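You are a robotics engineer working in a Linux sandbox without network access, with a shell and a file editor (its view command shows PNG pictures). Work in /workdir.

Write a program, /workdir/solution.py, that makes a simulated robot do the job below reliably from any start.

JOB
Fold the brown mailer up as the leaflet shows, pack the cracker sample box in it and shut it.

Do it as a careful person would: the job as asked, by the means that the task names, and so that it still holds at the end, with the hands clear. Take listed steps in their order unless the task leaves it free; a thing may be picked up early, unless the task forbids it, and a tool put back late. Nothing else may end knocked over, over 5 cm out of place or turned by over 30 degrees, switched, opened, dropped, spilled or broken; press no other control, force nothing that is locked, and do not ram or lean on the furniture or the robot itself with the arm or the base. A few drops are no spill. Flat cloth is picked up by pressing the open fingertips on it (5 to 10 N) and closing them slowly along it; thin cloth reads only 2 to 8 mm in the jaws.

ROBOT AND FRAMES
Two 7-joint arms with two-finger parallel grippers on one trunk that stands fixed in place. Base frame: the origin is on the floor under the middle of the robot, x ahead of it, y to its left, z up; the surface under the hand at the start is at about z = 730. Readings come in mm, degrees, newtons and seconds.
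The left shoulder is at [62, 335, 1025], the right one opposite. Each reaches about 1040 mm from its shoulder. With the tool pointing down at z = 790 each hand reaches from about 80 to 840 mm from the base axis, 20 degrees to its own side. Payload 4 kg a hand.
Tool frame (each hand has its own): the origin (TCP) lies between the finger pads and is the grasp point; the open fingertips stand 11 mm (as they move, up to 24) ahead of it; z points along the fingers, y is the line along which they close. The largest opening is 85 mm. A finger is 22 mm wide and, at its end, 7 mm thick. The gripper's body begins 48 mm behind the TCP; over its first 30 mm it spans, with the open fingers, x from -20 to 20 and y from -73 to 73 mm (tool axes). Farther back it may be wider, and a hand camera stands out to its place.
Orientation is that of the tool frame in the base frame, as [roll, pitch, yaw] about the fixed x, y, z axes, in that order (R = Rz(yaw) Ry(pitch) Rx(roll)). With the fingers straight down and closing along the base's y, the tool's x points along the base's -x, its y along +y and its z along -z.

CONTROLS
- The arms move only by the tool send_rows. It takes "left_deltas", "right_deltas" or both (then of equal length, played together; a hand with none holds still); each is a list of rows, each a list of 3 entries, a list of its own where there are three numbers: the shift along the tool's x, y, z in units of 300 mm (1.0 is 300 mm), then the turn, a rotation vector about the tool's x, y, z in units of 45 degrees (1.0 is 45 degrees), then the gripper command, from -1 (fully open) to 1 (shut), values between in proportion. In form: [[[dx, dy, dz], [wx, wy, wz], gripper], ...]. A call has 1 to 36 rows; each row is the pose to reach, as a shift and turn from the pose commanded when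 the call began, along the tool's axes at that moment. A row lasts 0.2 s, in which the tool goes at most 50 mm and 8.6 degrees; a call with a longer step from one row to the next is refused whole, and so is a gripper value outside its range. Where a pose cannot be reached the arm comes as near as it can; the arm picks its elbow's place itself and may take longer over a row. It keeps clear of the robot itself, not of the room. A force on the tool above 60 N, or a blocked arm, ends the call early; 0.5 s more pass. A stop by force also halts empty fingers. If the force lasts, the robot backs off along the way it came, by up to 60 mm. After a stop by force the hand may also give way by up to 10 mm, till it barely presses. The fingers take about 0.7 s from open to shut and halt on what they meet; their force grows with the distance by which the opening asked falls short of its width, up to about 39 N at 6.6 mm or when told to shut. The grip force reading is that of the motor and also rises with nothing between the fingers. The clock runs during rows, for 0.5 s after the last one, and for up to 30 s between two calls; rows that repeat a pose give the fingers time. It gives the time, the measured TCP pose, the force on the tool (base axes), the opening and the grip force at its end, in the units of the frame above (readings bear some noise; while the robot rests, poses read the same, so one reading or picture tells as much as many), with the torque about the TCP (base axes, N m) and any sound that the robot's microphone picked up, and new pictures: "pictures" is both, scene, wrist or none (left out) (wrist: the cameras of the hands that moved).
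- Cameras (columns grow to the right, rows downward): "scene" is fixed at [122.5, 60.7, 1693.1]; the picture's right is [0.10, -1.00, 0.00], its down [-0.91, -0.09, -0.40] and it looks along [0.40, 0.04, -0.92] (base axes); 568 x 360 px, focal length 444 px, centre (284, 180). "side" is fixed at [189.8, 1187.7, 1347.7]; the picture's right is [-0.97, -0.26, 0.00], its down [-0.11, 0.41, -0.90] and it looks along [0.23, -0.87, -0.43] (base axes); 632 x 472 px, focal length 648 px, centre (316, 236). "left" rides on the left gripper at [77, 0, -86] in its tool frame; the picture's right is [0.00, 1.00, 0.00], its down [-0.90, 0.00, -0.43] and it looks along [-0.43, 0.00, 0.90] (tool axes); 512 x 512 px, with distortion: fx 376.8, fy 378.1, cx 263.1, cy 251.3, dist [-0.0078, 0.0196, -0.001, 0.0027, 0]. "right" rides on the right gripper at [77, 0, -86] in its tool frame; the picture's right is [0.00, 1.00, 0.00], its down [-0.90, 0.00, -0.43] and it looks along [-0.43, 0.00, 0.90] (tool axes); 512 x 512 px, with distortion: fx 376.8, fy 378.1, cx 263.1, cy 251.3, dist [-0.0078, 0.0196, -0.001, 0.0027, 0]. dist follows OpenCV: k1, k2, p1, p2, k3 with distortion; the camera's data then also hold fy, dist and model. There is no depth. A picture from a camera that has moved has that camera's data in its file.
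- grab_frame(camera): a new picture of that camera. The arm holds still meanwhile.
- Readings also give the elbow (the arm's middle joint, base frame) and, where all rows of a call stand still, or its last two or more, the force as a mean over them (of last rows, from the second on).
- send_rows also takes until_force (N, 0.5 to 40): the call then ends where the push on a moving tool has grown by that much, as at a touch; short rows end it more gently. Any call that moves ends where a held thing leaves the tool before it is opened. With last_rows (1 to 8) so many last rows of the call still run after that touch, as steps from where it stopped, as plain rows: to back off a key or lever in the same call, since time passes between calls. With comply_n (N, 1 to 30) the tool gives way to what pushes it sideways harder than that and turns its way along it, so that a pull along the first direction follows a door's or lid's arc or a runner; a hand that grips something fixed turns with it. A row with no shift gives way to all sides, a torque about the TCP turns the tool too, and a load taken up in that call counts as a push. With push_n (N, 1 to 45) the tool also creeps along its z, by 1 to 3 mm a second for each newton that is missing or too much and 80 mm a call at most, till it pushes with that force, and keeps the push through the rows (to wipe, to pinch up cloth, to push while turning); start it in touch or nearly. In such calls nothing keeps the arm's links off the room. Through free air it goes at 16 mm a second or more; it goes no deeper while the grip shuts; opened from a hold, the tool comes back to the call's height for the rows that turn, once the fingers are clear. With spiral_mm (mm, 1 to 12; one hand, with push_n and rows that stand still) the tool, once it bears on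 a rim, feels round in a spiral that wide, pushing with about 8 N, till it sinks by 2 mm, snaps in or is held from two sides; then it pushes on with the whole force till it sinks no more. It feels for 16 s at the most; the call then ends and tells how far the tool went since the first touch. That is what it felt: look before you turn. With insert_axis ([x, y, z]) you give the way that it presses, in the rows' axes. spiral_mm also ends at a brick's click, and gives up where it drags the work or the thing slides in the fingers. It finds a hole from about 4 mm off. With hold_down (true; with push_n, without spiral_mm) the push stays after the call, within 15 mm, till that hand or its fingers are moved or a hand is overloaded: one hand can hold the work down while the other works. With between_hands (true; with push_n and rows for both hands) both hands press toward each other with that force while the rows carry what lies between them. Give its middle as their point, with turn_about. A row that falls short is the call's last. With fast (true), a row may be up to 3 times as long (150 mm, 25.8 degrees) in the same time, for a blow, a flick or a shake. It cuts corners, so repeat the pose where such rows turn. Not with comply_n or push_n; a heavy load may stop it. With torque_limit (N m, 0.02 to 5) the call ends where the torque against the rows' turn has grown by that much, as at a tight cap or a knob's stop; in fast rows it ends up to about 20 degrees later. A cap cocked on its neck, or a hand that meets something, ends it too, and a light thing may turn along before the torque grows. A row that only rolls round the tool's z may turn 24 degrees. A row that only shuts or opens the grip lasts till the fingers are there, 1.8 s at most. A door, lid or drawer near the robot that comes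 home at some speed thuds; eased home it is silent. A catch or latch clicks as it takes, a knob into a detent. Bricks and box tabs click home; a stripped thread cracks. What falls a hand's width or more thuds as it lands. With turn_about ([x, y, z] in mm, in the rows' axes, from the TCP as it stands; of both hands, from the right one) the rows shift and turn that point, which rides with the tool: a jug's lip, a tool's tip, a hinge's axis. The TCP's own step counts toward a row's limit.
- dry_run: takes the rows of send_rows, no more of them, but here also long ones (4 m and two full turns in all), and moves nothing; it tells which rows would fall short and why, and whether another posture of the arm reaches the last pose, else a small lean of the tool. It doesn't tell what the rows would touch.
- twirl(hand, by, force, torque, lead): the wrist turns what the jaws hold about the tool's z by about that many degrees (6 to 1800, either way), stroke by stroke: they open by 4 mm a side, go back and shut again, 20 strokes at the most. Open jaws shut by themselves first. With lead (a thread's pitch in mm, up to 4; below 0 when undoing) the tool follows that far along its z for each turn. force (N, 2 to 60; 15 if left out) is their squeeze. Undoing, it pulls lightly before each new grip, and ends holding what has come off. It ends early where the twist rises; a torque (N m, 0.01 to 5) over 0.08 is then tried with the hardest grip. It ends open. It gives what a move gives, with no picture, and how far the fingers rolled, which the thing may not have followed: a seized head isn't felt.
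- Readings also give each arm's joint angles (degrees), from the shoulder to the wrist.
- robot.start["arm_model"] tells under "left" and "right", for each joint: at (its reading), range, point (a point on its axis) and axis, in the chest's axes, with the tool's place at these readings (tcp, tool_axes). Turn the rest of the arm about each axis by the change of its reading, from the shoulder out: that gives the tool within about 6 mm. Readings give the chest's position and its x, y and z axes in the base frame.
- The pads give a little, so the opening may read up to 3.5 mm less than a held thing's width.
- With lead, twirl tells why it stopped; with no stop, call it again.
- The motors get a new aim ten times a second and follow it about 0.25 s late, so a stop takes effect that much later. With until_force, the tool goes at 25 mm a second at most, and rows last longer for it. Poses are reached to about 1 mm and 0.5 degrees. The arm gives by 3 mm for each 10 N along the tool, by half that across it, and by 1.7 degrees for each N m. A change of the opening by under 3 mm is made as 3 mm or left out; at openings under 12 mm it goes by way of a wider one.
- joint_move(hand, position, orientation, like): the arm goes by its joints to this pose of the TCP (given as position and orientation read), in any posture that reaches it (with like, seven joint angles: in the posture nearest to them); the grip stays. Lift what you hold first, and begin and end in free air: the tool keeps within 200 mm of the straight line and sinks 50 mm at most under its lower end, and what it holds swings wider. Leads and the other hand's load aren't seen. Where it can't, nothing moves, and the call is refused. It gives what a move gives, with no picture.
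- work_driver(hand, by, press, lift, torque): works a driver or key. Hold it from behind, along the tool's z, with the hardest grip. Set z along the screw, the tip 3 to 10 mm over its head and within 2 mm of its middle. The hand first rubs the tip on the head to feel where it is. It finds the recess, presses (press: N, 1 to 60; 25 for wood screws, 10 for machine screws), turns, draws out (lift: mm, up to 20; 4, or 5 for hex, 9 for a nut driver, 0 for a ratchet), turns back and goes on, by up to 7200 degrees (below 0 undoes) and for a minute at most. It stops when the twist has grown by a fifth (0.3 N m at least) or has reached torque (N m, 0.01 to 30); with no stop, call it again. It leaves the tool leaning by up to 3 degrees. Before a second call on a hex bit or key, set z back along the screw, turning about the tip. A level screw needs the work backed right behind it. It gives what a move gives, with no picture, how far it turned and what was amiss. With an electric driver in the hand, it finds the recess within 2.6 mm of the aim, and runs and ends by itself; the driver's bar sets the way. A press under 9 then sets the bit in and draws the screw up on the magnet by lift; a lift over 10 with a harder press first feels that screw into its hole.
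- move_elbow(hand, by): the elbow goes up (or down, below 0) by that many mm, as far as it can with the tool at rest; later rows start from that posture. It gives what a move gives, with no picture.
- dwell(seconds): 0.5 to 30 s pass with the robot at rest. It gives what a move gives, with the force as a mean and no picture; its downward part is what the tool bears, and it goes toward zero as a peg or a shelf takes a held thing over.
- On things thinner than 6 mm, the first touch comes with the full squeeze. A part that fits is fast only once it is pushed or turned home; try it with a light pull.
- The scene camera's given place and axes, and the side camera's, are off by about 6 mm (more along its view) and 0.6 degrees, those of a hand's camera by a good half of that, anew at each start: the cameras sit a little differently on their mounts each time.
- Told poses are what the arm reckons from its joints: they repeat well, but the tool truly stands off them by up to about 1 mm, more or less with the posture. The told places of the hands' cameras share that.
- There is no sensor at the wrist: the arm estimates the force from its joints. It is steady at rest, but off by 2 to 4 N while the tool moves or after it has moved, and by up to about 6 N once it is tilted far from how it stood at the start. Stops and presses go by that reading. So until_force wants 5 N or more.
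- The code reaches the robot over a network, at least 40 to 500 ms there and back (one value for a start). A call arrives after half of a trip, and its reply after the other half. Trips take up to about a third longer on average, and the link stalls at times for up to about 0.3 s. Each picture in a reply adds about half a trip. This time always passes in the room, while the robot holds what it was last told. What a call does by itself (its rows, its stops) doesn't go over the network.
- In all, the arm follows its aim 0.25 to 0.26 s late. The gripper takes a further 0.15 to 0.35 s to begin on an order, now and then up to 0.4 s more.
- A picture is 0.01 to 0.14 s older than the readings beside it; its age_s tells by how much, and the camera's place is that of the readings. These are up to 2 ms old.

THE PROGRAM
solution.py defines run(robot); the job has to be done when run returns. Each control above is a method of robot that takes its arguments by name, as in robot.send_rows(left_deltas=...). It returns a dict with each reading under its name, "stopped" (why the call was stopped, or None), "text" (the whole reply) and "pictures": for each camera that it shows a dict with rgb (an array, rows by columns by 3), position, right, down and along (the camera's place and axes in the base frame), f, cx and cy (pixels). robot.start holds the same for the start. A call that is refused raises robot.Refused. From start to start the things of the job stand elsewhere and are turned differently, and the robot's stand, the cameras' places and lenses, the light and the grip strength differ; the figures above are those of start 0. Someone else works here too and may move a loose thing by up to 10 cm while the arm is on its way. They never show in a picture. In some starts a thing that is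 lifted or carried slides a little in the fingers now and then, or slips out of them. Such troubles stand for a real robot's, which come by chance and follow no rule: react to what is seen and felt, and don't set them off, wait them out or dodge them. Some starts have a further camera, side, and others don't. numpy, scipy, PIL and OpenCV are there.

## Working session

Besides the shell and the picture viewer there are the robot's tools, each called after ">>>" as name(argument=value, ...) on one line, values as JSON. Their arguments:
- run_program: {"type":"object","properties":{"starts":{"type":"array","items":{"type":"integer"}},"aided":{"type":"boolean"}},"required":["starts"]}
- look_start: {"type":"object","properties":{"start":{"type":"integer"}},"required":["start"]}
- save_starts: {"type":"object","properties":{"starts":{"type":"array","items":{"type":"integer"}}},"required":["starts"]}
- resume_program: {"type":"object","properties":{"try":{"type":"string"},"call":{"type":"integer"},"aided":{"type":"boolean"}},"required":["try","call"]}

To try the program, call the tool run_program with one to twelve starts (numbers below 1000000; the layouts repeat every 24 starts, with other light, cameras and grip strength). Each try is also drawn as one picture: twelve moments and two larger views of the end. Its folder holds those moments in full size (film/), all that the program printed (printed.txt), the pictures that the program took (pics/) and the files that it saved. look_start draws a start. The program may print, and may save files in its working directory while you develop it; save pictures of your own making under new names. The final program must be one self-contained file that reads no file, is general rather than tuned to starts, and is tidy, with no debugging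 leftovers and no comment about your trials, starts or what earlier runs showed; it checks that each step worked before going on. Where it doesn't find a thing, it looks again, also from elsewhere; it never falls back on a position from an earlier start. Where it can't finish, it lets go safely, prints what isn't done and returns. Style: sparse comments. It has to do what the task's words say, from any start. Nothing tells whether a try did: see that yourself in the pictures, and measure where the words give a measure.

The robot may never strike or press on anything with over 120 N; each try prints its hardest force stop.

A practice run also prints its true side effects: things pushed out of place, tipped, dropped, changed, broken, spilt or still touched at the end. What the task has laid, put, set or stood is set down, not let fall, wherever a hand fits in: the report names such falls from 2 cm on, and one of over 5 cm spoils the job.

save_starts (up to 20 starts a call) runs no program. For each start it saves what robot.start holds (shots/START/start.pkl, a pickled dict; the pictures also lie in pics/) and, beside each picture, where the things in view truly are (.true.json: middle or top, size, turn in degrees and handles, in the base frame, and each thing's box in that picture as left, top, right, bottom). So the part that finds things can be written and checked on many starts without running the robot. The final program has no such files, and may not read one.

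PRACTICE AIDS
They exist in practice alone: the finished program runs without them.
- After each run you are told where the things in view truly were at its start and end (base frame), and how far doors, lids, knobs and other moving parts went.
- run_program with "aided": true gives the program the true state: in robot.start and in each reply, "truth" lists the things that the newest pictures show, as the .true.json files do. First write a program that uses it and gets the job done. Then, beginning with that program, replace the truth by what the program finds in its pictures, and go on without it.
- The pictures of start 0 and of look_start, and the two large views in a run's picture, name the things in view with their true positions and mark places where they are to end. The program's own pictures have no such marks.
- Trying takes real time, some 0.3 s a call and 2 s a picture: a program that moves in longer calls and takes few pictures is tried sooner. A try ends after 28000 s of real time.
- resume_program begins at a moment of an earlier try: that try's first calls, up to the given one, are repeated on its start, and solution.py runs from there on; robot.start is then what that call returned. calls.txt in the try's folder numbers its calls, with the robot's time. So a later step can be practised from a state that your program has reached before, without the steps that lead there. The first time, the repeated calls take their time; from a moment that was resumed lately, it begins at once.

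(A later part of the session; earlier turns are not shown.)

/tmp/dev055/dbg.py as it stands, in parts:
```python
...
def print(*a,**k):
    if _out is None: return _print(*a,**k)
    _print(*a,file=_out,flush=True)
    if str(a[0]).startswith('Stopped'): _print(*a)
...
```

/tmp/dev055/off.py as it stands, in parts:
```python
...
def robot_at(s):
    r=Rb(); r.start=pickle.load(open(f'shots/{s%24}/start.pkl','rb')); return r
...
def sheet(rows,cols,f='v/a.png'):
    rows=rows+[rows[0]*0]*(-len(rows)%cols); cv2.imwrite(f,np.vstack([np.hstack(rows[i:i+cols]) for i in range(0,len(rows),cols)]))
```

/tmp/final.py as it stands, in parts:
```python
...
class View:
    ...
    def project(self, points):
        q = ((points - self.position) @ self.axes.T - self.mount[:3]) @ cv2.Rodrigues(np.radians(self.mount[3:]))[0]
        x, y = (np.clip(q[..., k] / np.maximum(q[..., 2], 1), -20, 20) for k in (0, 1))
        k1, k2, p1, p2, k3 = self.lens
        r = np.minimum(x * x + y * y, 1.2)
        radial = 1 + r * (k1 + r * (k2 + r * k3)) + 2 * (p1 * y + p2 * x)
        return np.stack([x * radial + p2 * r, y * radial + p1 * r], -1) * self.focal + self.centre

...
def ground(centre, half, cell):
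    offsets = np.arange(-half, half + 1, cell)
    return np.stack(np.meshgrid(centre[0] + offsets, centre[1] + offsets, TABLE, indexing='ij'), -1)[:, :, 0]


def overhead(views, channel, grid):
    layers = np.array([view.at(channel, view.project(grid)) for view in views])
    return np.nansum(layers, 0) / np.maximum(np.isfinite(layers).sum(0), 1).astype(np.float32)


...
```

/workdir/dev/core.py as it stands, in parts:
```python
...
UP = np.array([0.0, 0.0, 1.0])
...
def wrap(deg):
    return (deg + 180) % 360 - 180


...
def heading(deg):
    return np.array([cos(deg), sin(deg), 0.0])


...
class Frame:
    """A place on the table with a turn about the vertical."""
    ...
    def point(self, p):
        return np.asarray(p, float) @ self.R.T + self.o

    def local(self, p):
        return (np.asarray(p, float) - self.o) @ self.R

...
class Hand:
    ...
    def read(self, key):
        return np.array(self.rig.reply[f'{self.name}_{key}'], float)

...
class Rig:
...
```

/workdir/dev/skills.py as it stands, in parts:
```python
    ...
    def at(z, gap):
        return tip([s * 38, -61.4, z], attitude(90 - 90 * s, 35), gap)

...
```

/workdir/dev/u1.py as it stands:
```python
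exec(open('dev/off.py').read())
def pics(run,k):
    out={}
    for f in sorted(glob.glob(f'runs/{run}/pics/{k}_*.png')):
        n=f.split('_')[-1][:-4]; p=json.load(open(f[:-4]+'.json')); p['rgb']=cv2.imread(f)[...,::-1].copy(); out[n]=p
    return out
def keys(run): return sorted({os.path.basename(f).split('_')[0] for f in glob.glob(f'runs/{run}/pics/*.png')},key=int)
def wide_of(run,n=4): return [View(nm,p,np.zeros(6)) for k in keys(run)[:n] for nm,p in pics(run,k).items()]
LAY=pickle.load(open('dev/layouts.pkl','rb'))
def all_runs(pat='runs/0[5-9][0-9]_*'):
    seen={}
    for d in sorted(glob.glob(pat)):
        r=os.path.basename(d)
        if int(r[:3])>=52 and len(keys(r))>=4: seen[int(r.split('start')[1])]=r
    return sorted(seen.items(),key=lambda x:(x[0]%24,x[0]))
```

View /tmp/a.png

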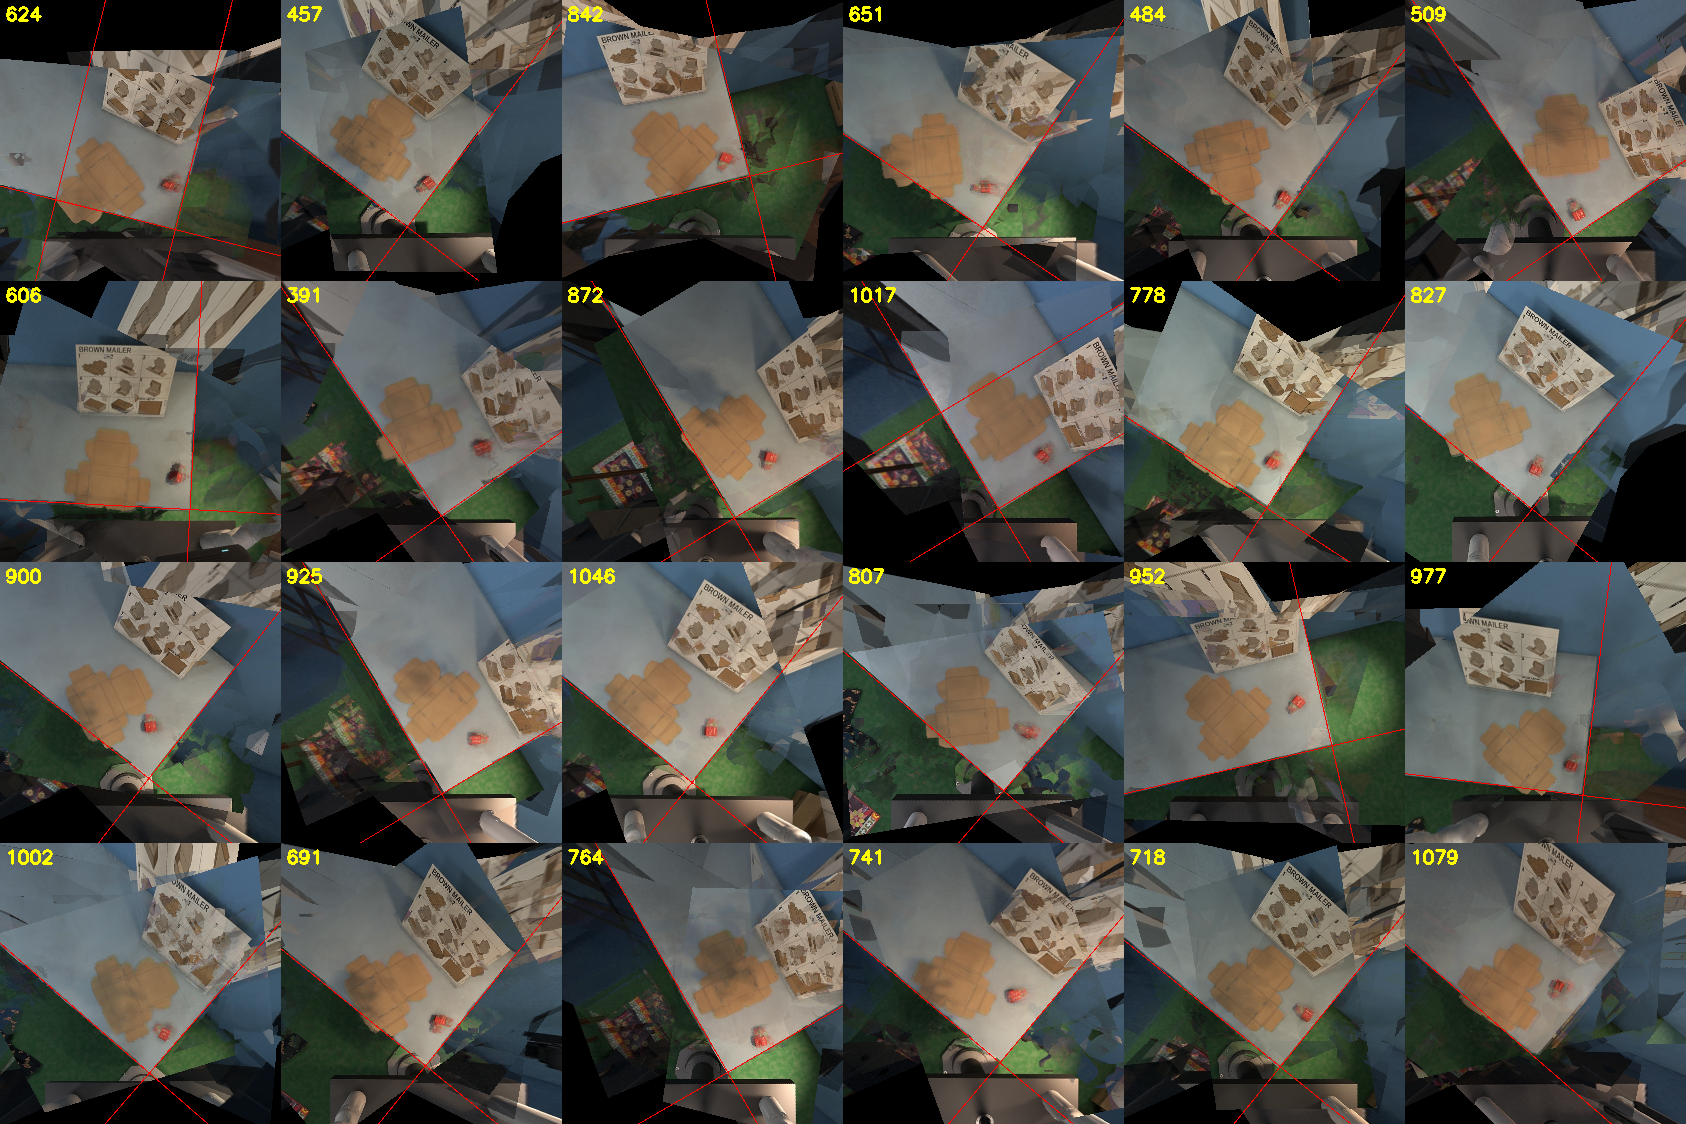

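```bash
cd /workdir && cat > /tmp/t.py <<'E'
exec(open('dev/u1.py').read())
import warnings; warnings.simplefilter('ignore')
def field(views,grid,soft):
    out=[]
    for view in views:
        px=view.project(grid)
        gx,gy=np.gradient([view.at(c,px) for c in ('bright','warmth','green')],axis=(1,2))
        z=((gx+1j*gy)**2).sum(0); out.append(z/(np.abs(z)+soft))
    out=np.array(out)
    return np.nansum(out,0)/(np.isfinite(out).sum(0)+1)
def ft(views,inside,soft=0.005,cut=0.3,cell=8):
    grid=ground(inside,760,cell)
    z=field(views,grid,soft)*(cv2.dilate(overhead(views,'card',grid),np.ones((5,5)))<0.3)
    keep=np.abs(z)>cut; zz,pts=z[keep],grid[keep]-inside
    res=[]
    for a in range(360):
        w=np.clip(((zz*np.exp(-2j*np.radians(a))).real-cut)*4,0,1)
        L=np.convolve(np.histogram(pts@heading(a),np.arange(0,700,4),weights=w)[0],np.ones(5),'same')*cell**2/20
        res.append((L.max(),4*L.argmax()+2))
    res=np.array(res); yaw=res[:,0].reshape(4,90).sum(0).argmax()
    return [(a,*res[a]) for a in range(yaw,360,90)],z
ims={}
for s,run in all_runs():
    o=np.array([*LAY[s%24][2][:2],730.]); V=wide_of(run,4); L=Frame(*LAY[s%24][0]); t=time.time()
    E,z=ft(V,o)
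    E=sorted(E,key=lambda e:(e[0]-L.yaw+135)%360)
    print(s%24,run,round(wrap(E[0][0])),[(round(e[1]),round(e[2])) for e in E],round(time.time()-t,1))
    im=cv2.resize(np.uint8(np.abs(z)*255)[::-1,::-1],(280,280)); ims[s%24]=im
sheet(list(ims.values()),6,'/tmp/a.png')
E
python3 /tmp/t.py
```

```text
0 053_start0 166 [(578, 170), (392, 378), (306, 518), (89, 118)] 0.1
0 056_start432 -180 [(603, 314), (98, 154), (162, 442), (175, 158)] 0.1
0 058_start624 -180 [(760, 306), (92, 338), (116, 10), (125, 34)] 0.1
1 053_start1 143 [(829, 198), (301, 382), (178, 294), (182, 166)] 0.1
1 059_start457 143 [(904, 194), (362, 386), (172, 638), (173, 142)] 0.1
2 054_start26 -165 [(792, 154), (504, 306), (361, 262), (93, 246)] 0.1
2 060_start842 -166 [(556, 154), (550, 306), (309, 266), (101, 254)] 0.1
3 052_start3 146 [(624, 170), (269, 394), (224, 302), (211, 314)] 0.1
3 055_start339 145 [(469, 170), (343, 398), (419, 534), (140, 294)] 0.1
3 059_start651 146 [(458, 170), (245, 382), (104, 686), (75, 14)] 0.1
4 053_start4 144 [(688, 202), (210, 434), (202, 498), (187, 238)] 0.1
4 059_start484 144 [(683, 210), (318, 422), (162, 258), (149, 246)] 0.1
5 053_start5 124 [(490, 214), (296, 358), (258, 498), (174, 22)] 0.1
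5 059_start509 124 [(743, 218), (252, 378), (245, 486), (163, 82)] 0.1
6 052_start6 177 [(756, 90), (344, 414), (300, 362), (133, 90)] 0.1
6 057_start366 -180 [(592, 166), (381, 426), (332, 218), (92, 186)] 0.1
6 058_start606 -180 [(831, 174), (316, 430), (264, 362), (172, 154)] 0.1
7 052_start7 125 [(661, 146), (409, 398), (202, 558), (332, 118)] 0.1
7 059_start391 124 [(587, 158), (247, 406), (205, 318), (262, 78)] 0.1
8 054_start56 121 [(647, 110), (409, 362), (249, 350), (192, 230)] 0.1
8 060_start872 121 [(699, 106), (467, 374), (287, 598), (303, 218)] 0.1
9 052_start9 123 [(756, 266), (401, 318), (381, 442), (111, 322)] 0.1
9 056_start417 123 [(852, 266), (372, 314), (291, 442), (296, 218)] 0.1
9 060_start1017 122 [(667, 262), (359, 322), (327, 430), (252, 238)] 0.1
10 053_start10 147 [(640, 86), (324, 338), (247, 382), (181, 294)] 0.1
10 059_start538 148 [(769, 82), (411, 342), (218, 382), (72, 294)] 0.1
10 058_start778 148 [(532, 82), (444, 350), (282, 610), (179, 198)] 0.1
11 055_start83 140 [(707, 162), (549, 398), (325, 310), (193, 294)] 0.1
11 058_start827 140 [(736, 166), (342, 402), (343, 306), (131, 246)] 0.1
12 053_start12 142 [(686, 122), (606, 434), (294, 362), (346, 190)] 0.1
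12 054_start36 142 [(593, 122), (548, 434), (289, 358), (283, 218)] 0.1
12 060_start900 142 [(831, 114), (392, 422), (284, 362), (139, 202)] 0.1
13 055_start109 120 [(671, 222), (370, 366), (192, 254), (168, 290)] 0.1
13 060_start925 121 [(612, 218), (381, 366), (278, 258), (156, 298)] 0.1
14 053_start14 141 [(776, 126), (124, 426), (226, 338), (251, 110)] 0.1
14 056_start566 141 [(718, 122), (552, 414), (238, 342), (280, 118)] 0.1
14 060_start1046 141 [(696, 126), (467, 418), (313, 582), (256, 238)] 0.1
15 055_start135 138 [(432, 130), (442, 358), (132, 298), (147, 174)] 0.1
15 058_start807 138 [(720, 138), (448, 362), (165, 298), (210, 174)] 0.1
16 054_start160 -165 [(813, 206), (387, 438), (504, 502), (61, 130)] 0.1
16 060_start952 -166 [(857, 214), (526, 454), (481, 490), (76, 70)] 0.1
17 054_start185 173 [(815, 138), (391, 338), (436, 570), (85, 638)] 0.1
17 060_start977 173 [(803, 146), (468, 334), (367, 674), (129, 178)] 0.1
18 054_start210 140 [(888, 186), (373, 338), (286, 510), (178, 174)] 0.1
18 060_start1002 139 [(567, 198), (380, 342), (184, 294), (132, 86)] 0.1
19 055_start235 142 [(675, 110), (199, 406), (226, 590), (206, 254)] 0.1
19 058_start691 142 [(576, 106), (393, 410), (168, 610), (178, 146)] 0.1
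20 055_start260 121 [(852, 246), (356, 338), (269, 454), (270, 302)] 0.1
20 058_start764 120 [(842, 250), (472, 350), (236, 450), (227, 282)] 0.1
21 055_start285 140 [(719, 134), (476, 418), (348, 578), (157, 38)] 0.1
21 058_start741 139 [(693, 134), (467, 414), (434, 578), (173, 94)] 0.1
22 055_start310 141 [(862, 162), (474, 354), (161, 314), (164, 314)] 0.1
22 059_start718 141 [(738, 162), (547, 354), (197, 646), (198, 254)] 0.1
23 053_start23 139 [(633, 106), (469, 338), (247, 378), (146, 170)] 0.1
23 056_start599 139 [(761, 94), (473, 342), (299, 390), (167, 262)] 0.1
23 060_start1079 140 [(680, 98), (492, 334), (239, 382), (176, 186)] 0.1
```

View /tmp/a.png

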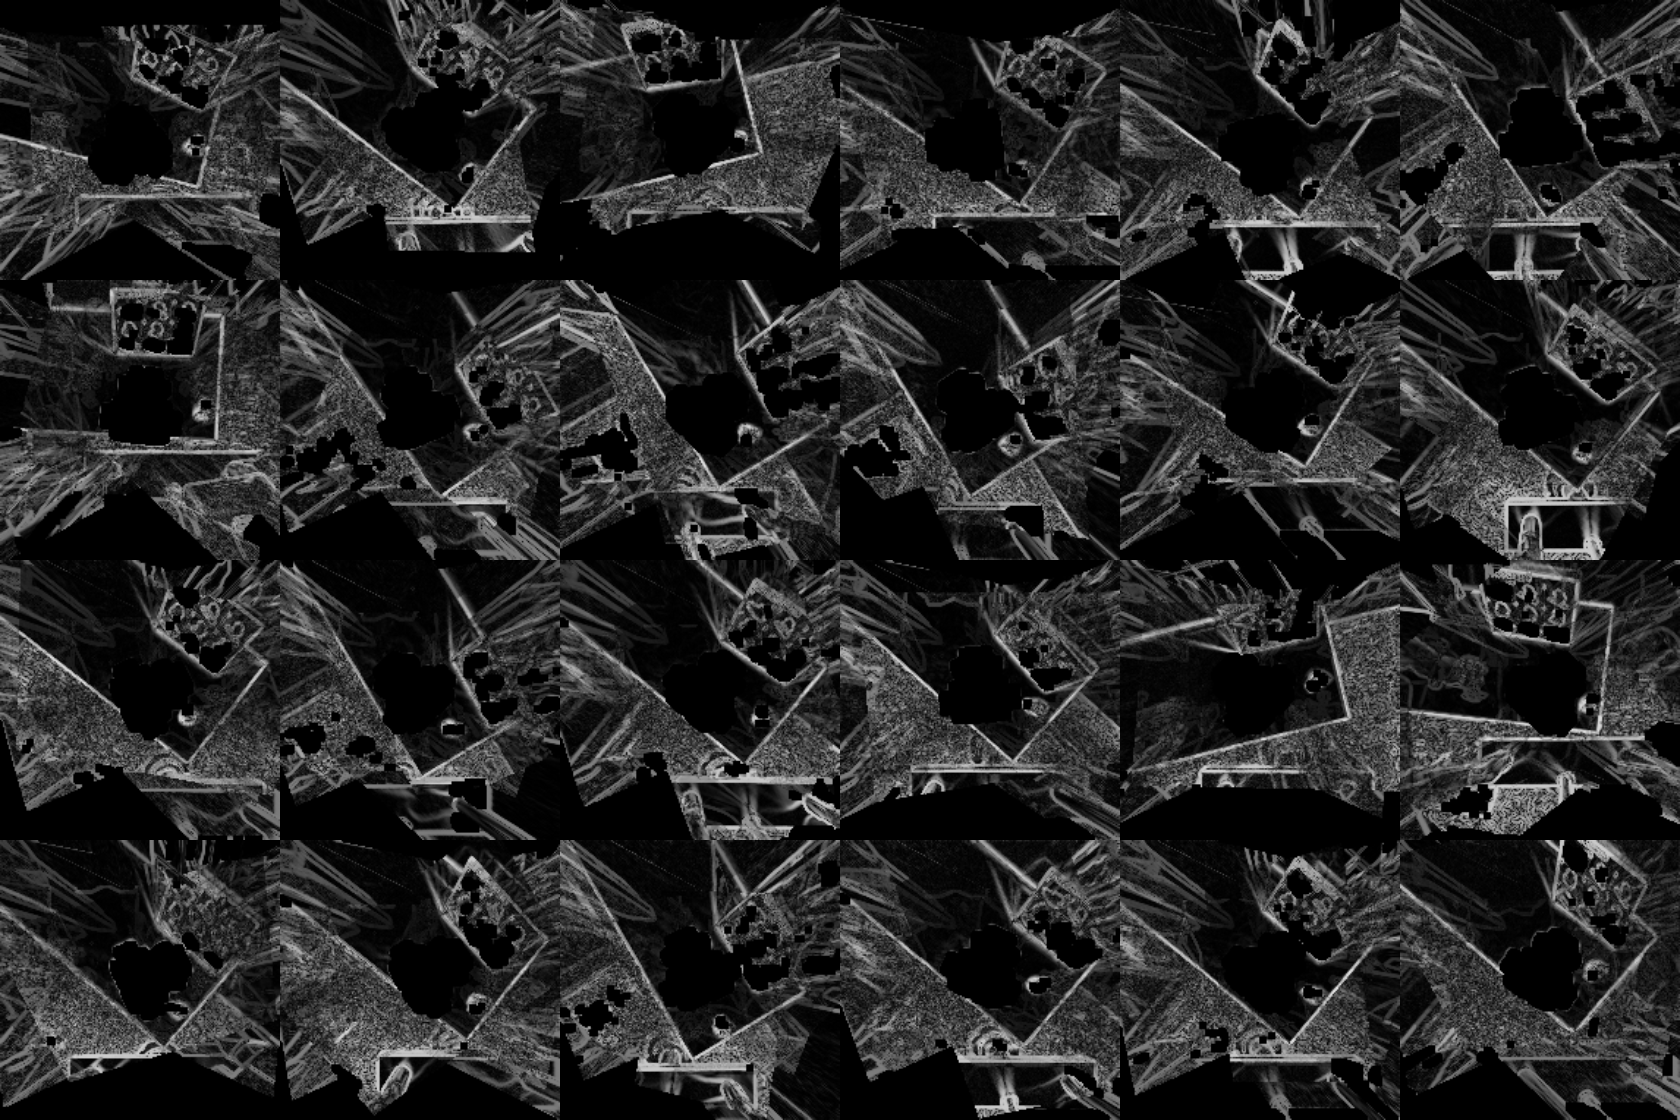

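```bash
cd /workdir && cat > /tmp/t.py <<'E'
exec(open('dev/u1.py').read())
import warnings; warnings.simplefilter('ignore')
def brink(views,points,outward,d=14):
    "share of the views that show plain table just inside these points and something else just outside"
    votes=[]
    for view in views:
        inner,outer=(view.project(points+s*d*outward) for s in (-1,1))
        change=np.linalg.norm([view.at(c,inner)-view.at(c,outer) for c in ('bright','warmth','green')],axis=0)
        votes.append(np.clip((change-0.1)/0.2,0,1)*np.clip(view.at('plain',inner),0,1))
    return np.nansum(votes,0)/(np.isfinite(votes).sum(0)+1)
def ft(views,inside,L,cut=0.25):
    def best(yaws,allowed):
        res=[]
        off=np.arange(40,640,5)
        for a in yaws:
            pts=inside+off[:,None,None]*heading(a)+np.arange(-600,601,12)[:,None]*heading(a+90)
            ln=np.convolve(12*(np.clip((brink(views,pts,heading(a))-cut)*3,0,1)*allowed(pts)).sum(1),np.ones(5)/5,'same')
            k=ln.argmax(); res.append((ln.max(),a,off[k],np.r_[ln[:max(k-10,0)],ln[k+10:]].max()))
        return max(res)
    F=best(L.yaw-90+np.arange(-15,16),lambda p:1)
    ok=lambda p:((p-inside)@heading(F[1])<F[2])&(L.local(p)[...,1]<-110)
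    return [F]+[best([F[1]+s],ok) for s in (90,-90)]
for s,run in all_runs():
    o=np.array([*LAY[s%24][2][:2],730.]); V=wide_of(run,4); L=Frame(*LAY[s%24][0]); t=time.time()
    E=ft(V,o,L)
    print(s%24,run,round(wrap(E[0][1])),[(round(e[0]),round(e[3]),round(e[2])) for e in E],round(time.time()-t,1))
E
python3 /tmp/t.py
```

```text
0 053_start0 166 [(661, 390, 170), (433, 83, 380), (22, 16, 105)] 0.7
0 056_start432 166 [(597, 162, 165), (257, 89, 395), (20, 7, 105)] 0.7
0 058_start624 166 [(633, 83, 170), (391, 83, 370), (24, 13, 110)] 0.8
1 053_start1 142 [(996, 51, 200), (377, 97, 375), (15, 11, 140)] 0.7
1 059_start457 142 [(978, 100, 195), (387, 93, 380), (11, 9, 160)] 0.7
2 054_start26 -165 [(766, 115, 155), (434, 74, 305), (28, 18, 60)] 0.7
2 060_start842 -165 [(722, 82, 150), (440, 67, 305), (30, 18, 55)] 0.7
3 052_start3 146 [(637, 52, 170), (414, 64, 390), (27, 10, 75)] 0.8
3 055_start339 145 [(610, 57, 170), (456, 72, 395), (29, 11, 75)] 0.8
3 059_start651 145 [(594, 52, 170), (430, 61, 380), (27, 14, 80)] 0.8
4 053_start4 143 [(825, 64, 205), (310, 80, 445), (29, 7, 70)] 0.8
4 059_start484 143 [(802, 83, 215), (339, 86, 425), (30, 9, 70)] 0.8
5 053_start5 124 [(682, 173, 200), (368, 56, 355), (47, 21, 75)] 0.7
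5 059_start509 124 [(894, 120, 215), (390, 58, 375), (40, 7, 70)] 0.8
6 052_start6 177 [(703, 502, 90), (420, 79, 415), (24, 15, 475)] 0.7
6 057_start366 177 [(649, 292, 95), (441, 74, 415), (31, 20, 155)] 0.6
6 058_start606 176 [(575, 100, 95), (400, 91, 415), (16, 15, 390)] 0.7
7 052_start7 124 [(673, 50, 150), (423, 84, 395), (36, 23, 115)] 0.8
7 059_start391 125 [(690, 46, 155), (403, 83, 405), (35, 18, 115)] 0.7
8 054_start56 120 [(702, 126, 115), (456, 78, 360), (32, 13, 170)] 0.8
8 060_start872 121 [(698, 165, 105), (455, 78, 370), (33, 8, 175)] 0.7
9 052_start9 123 [(860, 133, 265), (406, 100, 315), (52, 15, 140)] 0.8
9 056_start417 123 [(926, 116, 265), (437, 100, 310), (50, 10, 145)] 0.7
9 060_start1017 121 [(904, 163, 265), (420, 111, 325), (48, 14, 140)] 0.7
10 053_start10 148 [(546, 15, 80), (408, 100, 340), (15, 15, 435)] 0.7
10 059_start538 148 [(616, 101, 85), (444, 92, 340), (7, 6, 135)] 0.7
10 058_start778 147 [(579, 109, 85), (454, 96, 345), (18, 11, 170)] 0.7
11 055_start83 140 [(819, 61, 160), (492, 101, 400), (49, 39, 70)] 0.7
11 058_start827 140 [(805, 151, 170), (405, 100, 400), (49, 15, 75)] 0.7
12 053_start12 143 [(755, 60, 115), (438, 95, 430), (20, 18, 185)] 0.7
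12 054_start36 141 [(750, 120, 125), (479, 86, 430), (23, 9, 180)] 0.7
12 060_start900 142 [(800, 132, 115), (411, 85, 420), (37, 19, 180)] 0.7
13 055_start109 120 [(802, 43, 220), (426, 67, 365), (31, 18, 115)] 0.7
13 060_start925 121 [(837, 72, 215), (459, 80, 365), (42, 21, 115)] 0.7
14 053_start14 141 [(877, 133, 125), (415, 109, 425), (12, 9, 120)] 0.7
14 056_start566 141 [(795, 194, 120), (471, 103, 410), (22, 19, 135)] 0.7
14 060_start1046 141 [(849, 218, 125), (439, 92, 415), (26, 12, 125)] 0.7
15 055_start135 138 [(620, 25, 130), (371, 58, 355), (43, 16, 50)] 0.7
15 058_start807 138 [(760, 73, 135), (371, 61, 360), (42, 21, 50)] 0.7
16 054_start160 -166 [(1013, 177, 210), (448, 82, 435), (28, 12, 50)] 0.7
16 060_start952 -166 [(991, 45, 210), (468, 70, 450), (28, 26, 220)] 0.8
17 054_start185 173 [(722, 85, 135), (424, 71, 335), (23, 5, 120)] 0.7
17 060_start977 174 [(728, 294, 140), (426, 103, 335), (31, 23, 110)] 0.7
18 054_start210 140 [(916, 49, 185), (411, 45, 340), (20, 18, 195)] 0.7
18 060_start1002 139 [(873, 36, 195), (495, 64, 340), (43, 18, 180)] 0.8
19 055_start235 142 [(708, 131, 110), (317, 82, 395), (15, 14, 150)] 0.7
19 058_start691 141 [(667, 58, 110), (377, 94, 405), (12, 10, 75)] 0.8
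20 055_start260 121 [(936, 95, 240), (416, 58, 335), (44, 15, 150)] 0.7
20 058_start764 119 [(938, 81, 250), (397, 59, 350), (42, 11, 140)] 0.7
21 055_start285 140 [(832, 148, 135), (506, 76, 415), (17, 13, 220)] 0.7
21 058_start741 140 [(847, 104, 125), (491, 77, 415), (14, 9, 155)] 0.7
22 055_start310 141 [(946, 52, 160), (423, 46, 350), (5, 4, 220)] 0.8
22 059_start718 140 [(905, 64, 165), (450, 54, 350), (10, 7, 160)] 0.7
23 053_start23 139 [(613, 10, 105), (481, 94, 340), (9, 7, 220)] 0.7
23 056_start599 139 [(628, 96, 95), (483, 98, 340), (16, 14, 180)] 0.7
23 060_start1079 139 [(567, 132, 105), (481, 86, 325), (3, 3, 240)] 0.7
```

```bash
cd /workdir && cat > /tmp/t.py <<'E'
exec(open('dev/u1.py').read())
for s in range(24):
    rig=Rig(robot_at(s)); c=Frame(*LAY[s][3]); lab=c.point([15,0,0]); m=LAY[s][2]
    print(s,rig.right.shoulder,'crackers',c.spot,[round(np.linalg.norm(lab+(25+309)*UP-h.shoulder)) for h in (rig.left,rig.right)],'mailer',m)
rig=Rig(robot_at(16)); lab=Frame(736,-191,-42).point([15,0,0])
for h in 25,95,270,335: print(h,np.linalg.norm(lab+(h+309)*UP-rig.right.shoulder))
E
python3 /tmp/t.py; grep -n "def flights" -A22 dev/core.py | head -5; for d in runs/05[2-8]*; do grep -h "^  crackers" $d/log.txt | awk -v d=$d '{gsub(/[\[\]]/," "); if (NR>1 && ((($2-x)^2+($3-y)^2)>400)) printf "%s (%d,%d)->(%d,%d)\n", d,x,y,$2,$3; x=$2;y=$3}' | tr '\n' ' ' | sed "s# $d##g"; echo; done
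```

```text
0 [  60.6 -335.3 1024.9] crackers [ 438. -148.  147.] [599, 416] mailer [466.0, 148.0, 38.0]
1 [  63.6 -333.9 1024.6] crackers [427. -13. -50.] [521, 486] mailer [609.0, 257.0, -125.0]
2 [  58.4 -335.1 1024.9] crackers [ 546. -108.  -24.] [675, 549] mailer [551.0, 104.0, -44.0]
3 [  63.7 -334.  1024.8] crackers [415.   1. -88.] [497, 477] mailer [573.0, 223.0, 6.0]
4 [  60.7 -335.2 1024.9] crackers [360. -91. -33.] [538, 393] mailer [621.0, 185.0, 103.0]
5 [  62.1 -334.9 1024.9] crackers [ 317. -142. -154.] [541, 307] mailer [601.0, -102.0, -83.0]
6 [  60.3 -335.3 1024.8] crackers [ 387. -169.  165.] [592, 358] mailer [328.0, 171.0, -97.0]
7 [  56.3 -333.8 1024.8] crackers [ 527. -300.  114.] [775, 469] mailer [592.0, 5.0, -68.0]
8 [  62.5 -334.5 1024.8] crackers [ 457. -320.  -17.] [777, 411] mailer [540.0, -65.0, -136.0]
9 [  60.9 -335.3 1024.6] crackers [ 498. -302.  136.] [758, 430] mailer [625.0, -137.0, -56.0]
10 [  61.4 -335.2 1024.8] crackers [457. -42. 147.] [533, 489] mailer [485.0, 226.0, -124.0]
11 [  63.9 -333.6 1024.8] crackers [431.  45. 157.] [458, 524] mailer [604.0, 284.0, -70.0]
12 [  62.8 -334.7 1024.8] crackers [ 539.  -47. -171.] [606, 544] mailer [626.0, 218.0, -154.0]
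13 [  63.1 -334.4 1024.8] crackers [ 462. -280.   89.] [722, 407] mailer [623.0, -104.0, -47.0]
14 [  61.8 -335.  1024.7] crackers [519. -44. 177.] [584, 531] mailer [611.0, 295.0, -131.0]
15 [  58.1 -335.  1024.7] crackers [ 507. -204. -116.] [708, 459] mailer [547.0, 81.0, -85.0]
16 [  60.1 -335.4 1024.9] crackers [ 643. -156.  -42.] [779, 619] mailer [543.0, 148.0, -44.0]
17 [  63.2 -334.2 1024.8] crackers [ 349. -134.  156.] [537, 344] mailer [370.0, 137.0, -132.0]
18 [  59.3 -335.3 1024.8] crackers [ 411. -115. -116.] [580, 404] mailer [573.0, 89.0, -156.0]
19 [  63.4 -334.  1024.8] crackers [448. -77. -21.] [572, 473] mailer [582.0, 226.0, -148.0]
20 [  61.3 -335.3 1024.9] crackers [ 387. -286. -164.] [699, 317] mailer [634.0, -165.0, -66.0]
21 [  60.6 -335.3 1024.7] crackers [ 584. -157.  109.] [705, 555] mailer [619.0, 154.0, -115.0]
22 [  57.4 -334.7 1024.9] crackers [ 509. -197. -123.] [703, 462] mailer [586.0, 89.0, -131.0]
23 [  63.  -334.4 1024.8] crackers [613. -67. -31.] [697, 621] mailer [574.0, 232.0, -123.0]
25 701.1193570515901
95 708.4789007672953
270 755.4815370559595
335 782.2469896601935
179:    def flights(self, goal, height=0.0):
180-        """Up, across and down to goal, rolling either way; first the way that leaves the wrist less wound."""
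181-        a, b = (pose._replace(p=np.r_[pose.p[:2], max(pose.p[2], TABLE + height)]) for pose in (self.aim, goal))
182-        axis = np.cross(a.R[:, 2], b.R[:, 2])
183-        swing = np.degrees(np.arctan2(np.linalg.norm(axis), a.R[:, 2] @ b.R[:, 2]))
runs/052_start0 (438,-147)->(431,-117) (431,-117)->(436,-147) (443,-150)->(598,107) (598,107)->(609,81) 
runs/052_start1 (426,-17)->(612,84) 
runs/052_start3 (414,0)->(576,29) 
runs/052_start4 (357,-88)->(317,-136) (317,-136)->(650,-297) (650,-297)->(630,-289) 

runs/052_start6 (388,-170)->(512,-190) (510,-188)->(493,-175) (493,-175)->(511,-190) (518,-186)->(405,67) (405,67)->(399,96) 
runs/052_start7 (530,-300)->(609,-28) (609,-28)->(607,-61) 
runs/052_start9 (499,-303)->(633,-74) (633,-74)->(638,-95) 
runs/053_start0 (443,-150)->(610,113) (610,113)->(609,82) 
runs/053_start1 (424,-15)->(331,71) (332,65)->(359,-151) (359,-151)->(582,89) 
runs/053_start10 (458,-39)->(332,-9) (330,-8)->(377,63) (392,63)->(604,206) 

runs/053_start14 (518,-45)->(610,117) 
runs/053_start23 (612,-68)->(657,-129) (658,-130)->(650,-152) (653,-150)->(428,28) 
runs/053_start4 (357,-88)->(552,41) (552,41)->(579,60) 
runs/053_start5 (316,-142)->(101,-109) (101,-109)->(608,-92) 
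runs/054_start109 (464,-279)->(636,-96) 
runs/054_start135 (506,-200)->(506,-250) 
runs/054_start160 (641,-154)->(462,66) (462,66)->(457,86) 
runs/054_start185 (352,-133)->(579,-2) 
runs/054_start210 (409,-113)->(397,-143) (397,-143)->(410,-111) (408,-112)->(396,-142) (396,-142)->(409,-112) (408,-112)->(396,-142) (396,-142)->(409,-112) (408,-112)->(396,-142) (396,-142)->(409,-112) (408,-112)->(396,-142) (396,-142)->(409,-112) (410,-116)->(609,51) (609,51)->(610,81) 
runs/054_start26 (548,-108)->(573,62) (573,62)->(580,92) 
runs/054_start36 (540,-45)->(603,122) (603,122)->(605,151) 
runs/054_start56 (457,-322)->(636,-153) (636,-153)->(636,-123) 
runs/054_start83 (433,43)->(608,86) 
runs/055_start109 (467,-265)->(641,-96) 
runs/055_start135 (499,-214)->(544,60) (544,60)->(692,-268) (692,-268)->(544,60) 
runs/055_start235 (462,-85)->(371,-37) (365,-23)->(434,-63) (432,-66)->(609,84) 
runs/055_start260 (376,-285)->(638,-123) (638,-123)->(275,-86) (275,-86)->(641,-129) 
runs/055_start285 (581,-140)->(543,67) (543,67)->(554,50) 
runs/055_start310 (503,-206)->(520,94) (520,94)->(493,-310) (493,-310)->(516,87) 
runs/055_start339 (415,-14)->(609,81) 
runs/055_start83 (419,52)->(640,56) 
runs/056_start366 (372,-162)->(429,26) 
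runs/056_start391 (522,-284)->(567,-30) 
runs/056_start417 (488,-291)->(634,-58) 
runs/056_start432 (431,-138)->(600,91) 
runs/056_start457 (437,-24)->(607,181) 
runs/056_start484 (371,-100)->(350,-133) (350,-133)->(608,91) 
runs/056_start509 (304,-149)->(331,-333) (331,-333)->(636,-62) 
runs/056_start538 (445,-31)->(609,180) 
runs/056_start566 (504,-41)->(608,152) 
runs/056_start599 (629,-80)->(488,91) 

runs/058_start606 (373,-142)->(374,-163) (372,-164)->(549,33) 
runs/058_start624 (423,-136)->(310,-111) (309,-112)->(546,27) 
runs/058_start651 (416,-14)->(579,32) 
runs/058_start691 (461,-91)->(346,-26) (348,-29)->(345,-224) (345,-224)->(604,28) 
runs/058_start718 (501,-209)->(500,-383) (500,-383)->(548,61) 
runs/058_start741 (581,-141)->(548,61) 
runs/058_start764 (373,-289)->(372,-388) (372,-388)->(638,-122) 
runs/058_start778 (447,-30)->(608,176) 
runs/058_start807 (499,-217)->(257,-260) (257,-260)->(519,93) 
runs/058_start827 (419,51)->(610,118) 
```

```bash
cd /workdir && grep -v "send_rows$\|dry_run$" runs/060_start1002/calls.txt | head; ls runs/060_start1002/film; grep -n "find_table\|plain" dev/{sight,fit,job,plan}.py; grep -n "DEV" dev/{core,job,plan,fit,skills}.py | cut -c1-220; cat dev/inj.py
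```

```text
9 12.5 s joint_move
10 16.5 s joint_move
15 28.3 s joint_move
199 378.6 s joint_move
390 749.7 s joint_move
00_0s.png
01_78s.png
02_141s.png
03_270s.png
04_389s.png
05_504s.png
06_565s.png
07_636s.png
08_697s.png
09_750s.png
10_784s.png
11_832s.png
dev/sight.py:25:    def plain(self):
dev/fit.py:144:def find_table(views, inside):
dev/fit.py:147:    plain, best = overhead(views, 'plain', ground(inside, n * cell, cell)), (0, [])
dev/fit.py:152:            turned = cv2.warpAffine(plain, cv2.getRotationMatrix2D((n, n), -outward, 1), plain.shape)
dev/job.py:76:        edges = find_table(wide, self.mailer.frame.o)
dev/core.py:202:        if not text.startswith('every'): print('   dry',re.sub(r', [\d, ]*, |\(1 is at the shoulder\)','..',text)[:150])  #DEV
dev/core.py:212:        print('UNWIND',self.name,self.read('joint angles').astype(int))  #DEV
dev/core.py:218:        print('    to',self.read('joint angles').astype(int)); trace(self.rig)  #DEV
dev/core.py:237:        restore(self)  #DEV
dev/core.py:260:            trace(self)  #DEV
dev/job.py:67:            print('survey',self.mailer.frame.spot,share)  #DEV
dev/job.py:78:        report(self,'survey',self.mailer,share,leaflet=score)  #DEV
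dev/job.py:85:        report_crackers(self,frame,score)  #DEV
dev/job.py:108:            report(self,'measure',found,share,guess=guesses[0].values,before=guesses[-1].values)  #DEV
dev/job.py:126:        report(self,'check',found,share,guess=self.mailer.values)  #DEV
dev/job.py:141:            show(self,hand)  #DEV
dev/job.py:154:        show(self,hand)  #DEV
dev/job.py:174:                print('DISTURBED')  #DEV
dev/job.py:178:                report(self,'held',self.mailer,0,guess=self.mailer.values); print('  in hand',-slid@hand.pose.R)  #DEV
dev/job.py:184:                print('ABORT at',k,move.expect,went)  #DEV
dev/job.py:245:        print('ASIDE',cost,cost<9 and place.spot)  #DEV
dev/job.py:266:            print(f'PLAN {step.name} try {tries} strain {plan.strain:.2f}',plan.spot,plan.hands[0].name,len(plan.route))  #DEV
dev/job.py:279:                print('OUT OF REACH')  #DEV
dev/job.py:284:        if not resumed(self):  #DEV
dev/job.py:287:            checkpoint(self)  #DEV
dev/job.py:299:        print(__import__('traceback').format_exc())  #DEV
dev/job.py:303:    print('CPU',_t.process_time(),__import__('resource').getrusage(0).ru_maxrss>>10,'MB')  #DEV

# scratch: fault injection to exercise the recovery paths
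_perform=Job.perform; _survey=Job.survey; _act=Job.act; INJ={}
def survey(self):
    _survey(self); K={'along':(592,5),'across':(621,185),'table':(601,-102),'wall':(609,257),'mailer':(485,226),'inside':(573,223),'late':(586,89)}
    INJ['k']=min(K,key=lambda k:np.linalg.norm(self.mailer.frame.o[:2]-K[k])); print('The injection:',INJ['k'])
Job.survey=survey
def perform(self,moves,hands):
    k=INJ['k']; st=12-len(self.steps); pick=moves[2].expect=='crackers'; moves=list(moves); INJ['n']=0; INJ['late']=None
    sh=lambda m,d:m._replace(poses=[p._replace(p=p.p+d) for p in m.poses])
    if pick and st==7 and st not in INJ:
        INJ[st]=1; R=moves[1].poses[0].R
        if k in('along','across'):
            d=R[:,0]*38 if k=='along' else R[:,1]*36
            moves[1],moves[2]=sh(moves[1],d),sh(moves[2],d); moves[1]=moves[1]._replace(poses=[raised(moves[1].poses[0],70),moves[1].poses[0]])
            moves[3]=moves[3]._replace(poses=[sh(moves[3],d).poses[0],*moves[3].poses[1:]])
        if k in('table','wall','inside'):
            a,b=moves[3].poses[-1],moves[4].poses[0]; L=hands[0].line([b],4,start=a); loc=lambda p:np.max(np.abs(self.mailer.frame.local(p.p)[:2])-[95,61])
            p=min(L,key=lambda p:abs(loc(p)-{'table':80,'wall':-8,'inside':-50}[k]))
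            moves[4]=work(p,p,*[p._replace(gap=70)]*5,p,p,p,p,expect='crackers')
    elif k in('mailer','late') and st not in INJ and not pick:
        INJ[st]=1; rs=np.random.RandomState(st); d=heading(rs.uniform(0,360))*rs.uniform(25,70); print('The shift',d)
        if k=='mailer':
            self.mailer=self.mailer.moved(self.mailer.frame.spot+d); moves=[sh(m,d) for m in moves]
        else: INJ['late']=d
    return _perform(self,moves,hands)
Job.perform=perform
def act(self,hand,move):
    d=INJ['late']; INJ['n']+=1
    if d is not None and INJ['n']>1:
        if INJ['n']==2: self.mailer=self.mailer.moved(self.mailer.frame.spot+d); hand.go(hand.aim._replace(p=hand.aim.p+d))
        move=move._replace(poses=[p._replace(p=p.p+d) for p in move.poses])
    return _act(self,hand,move)
Job.act=act
```

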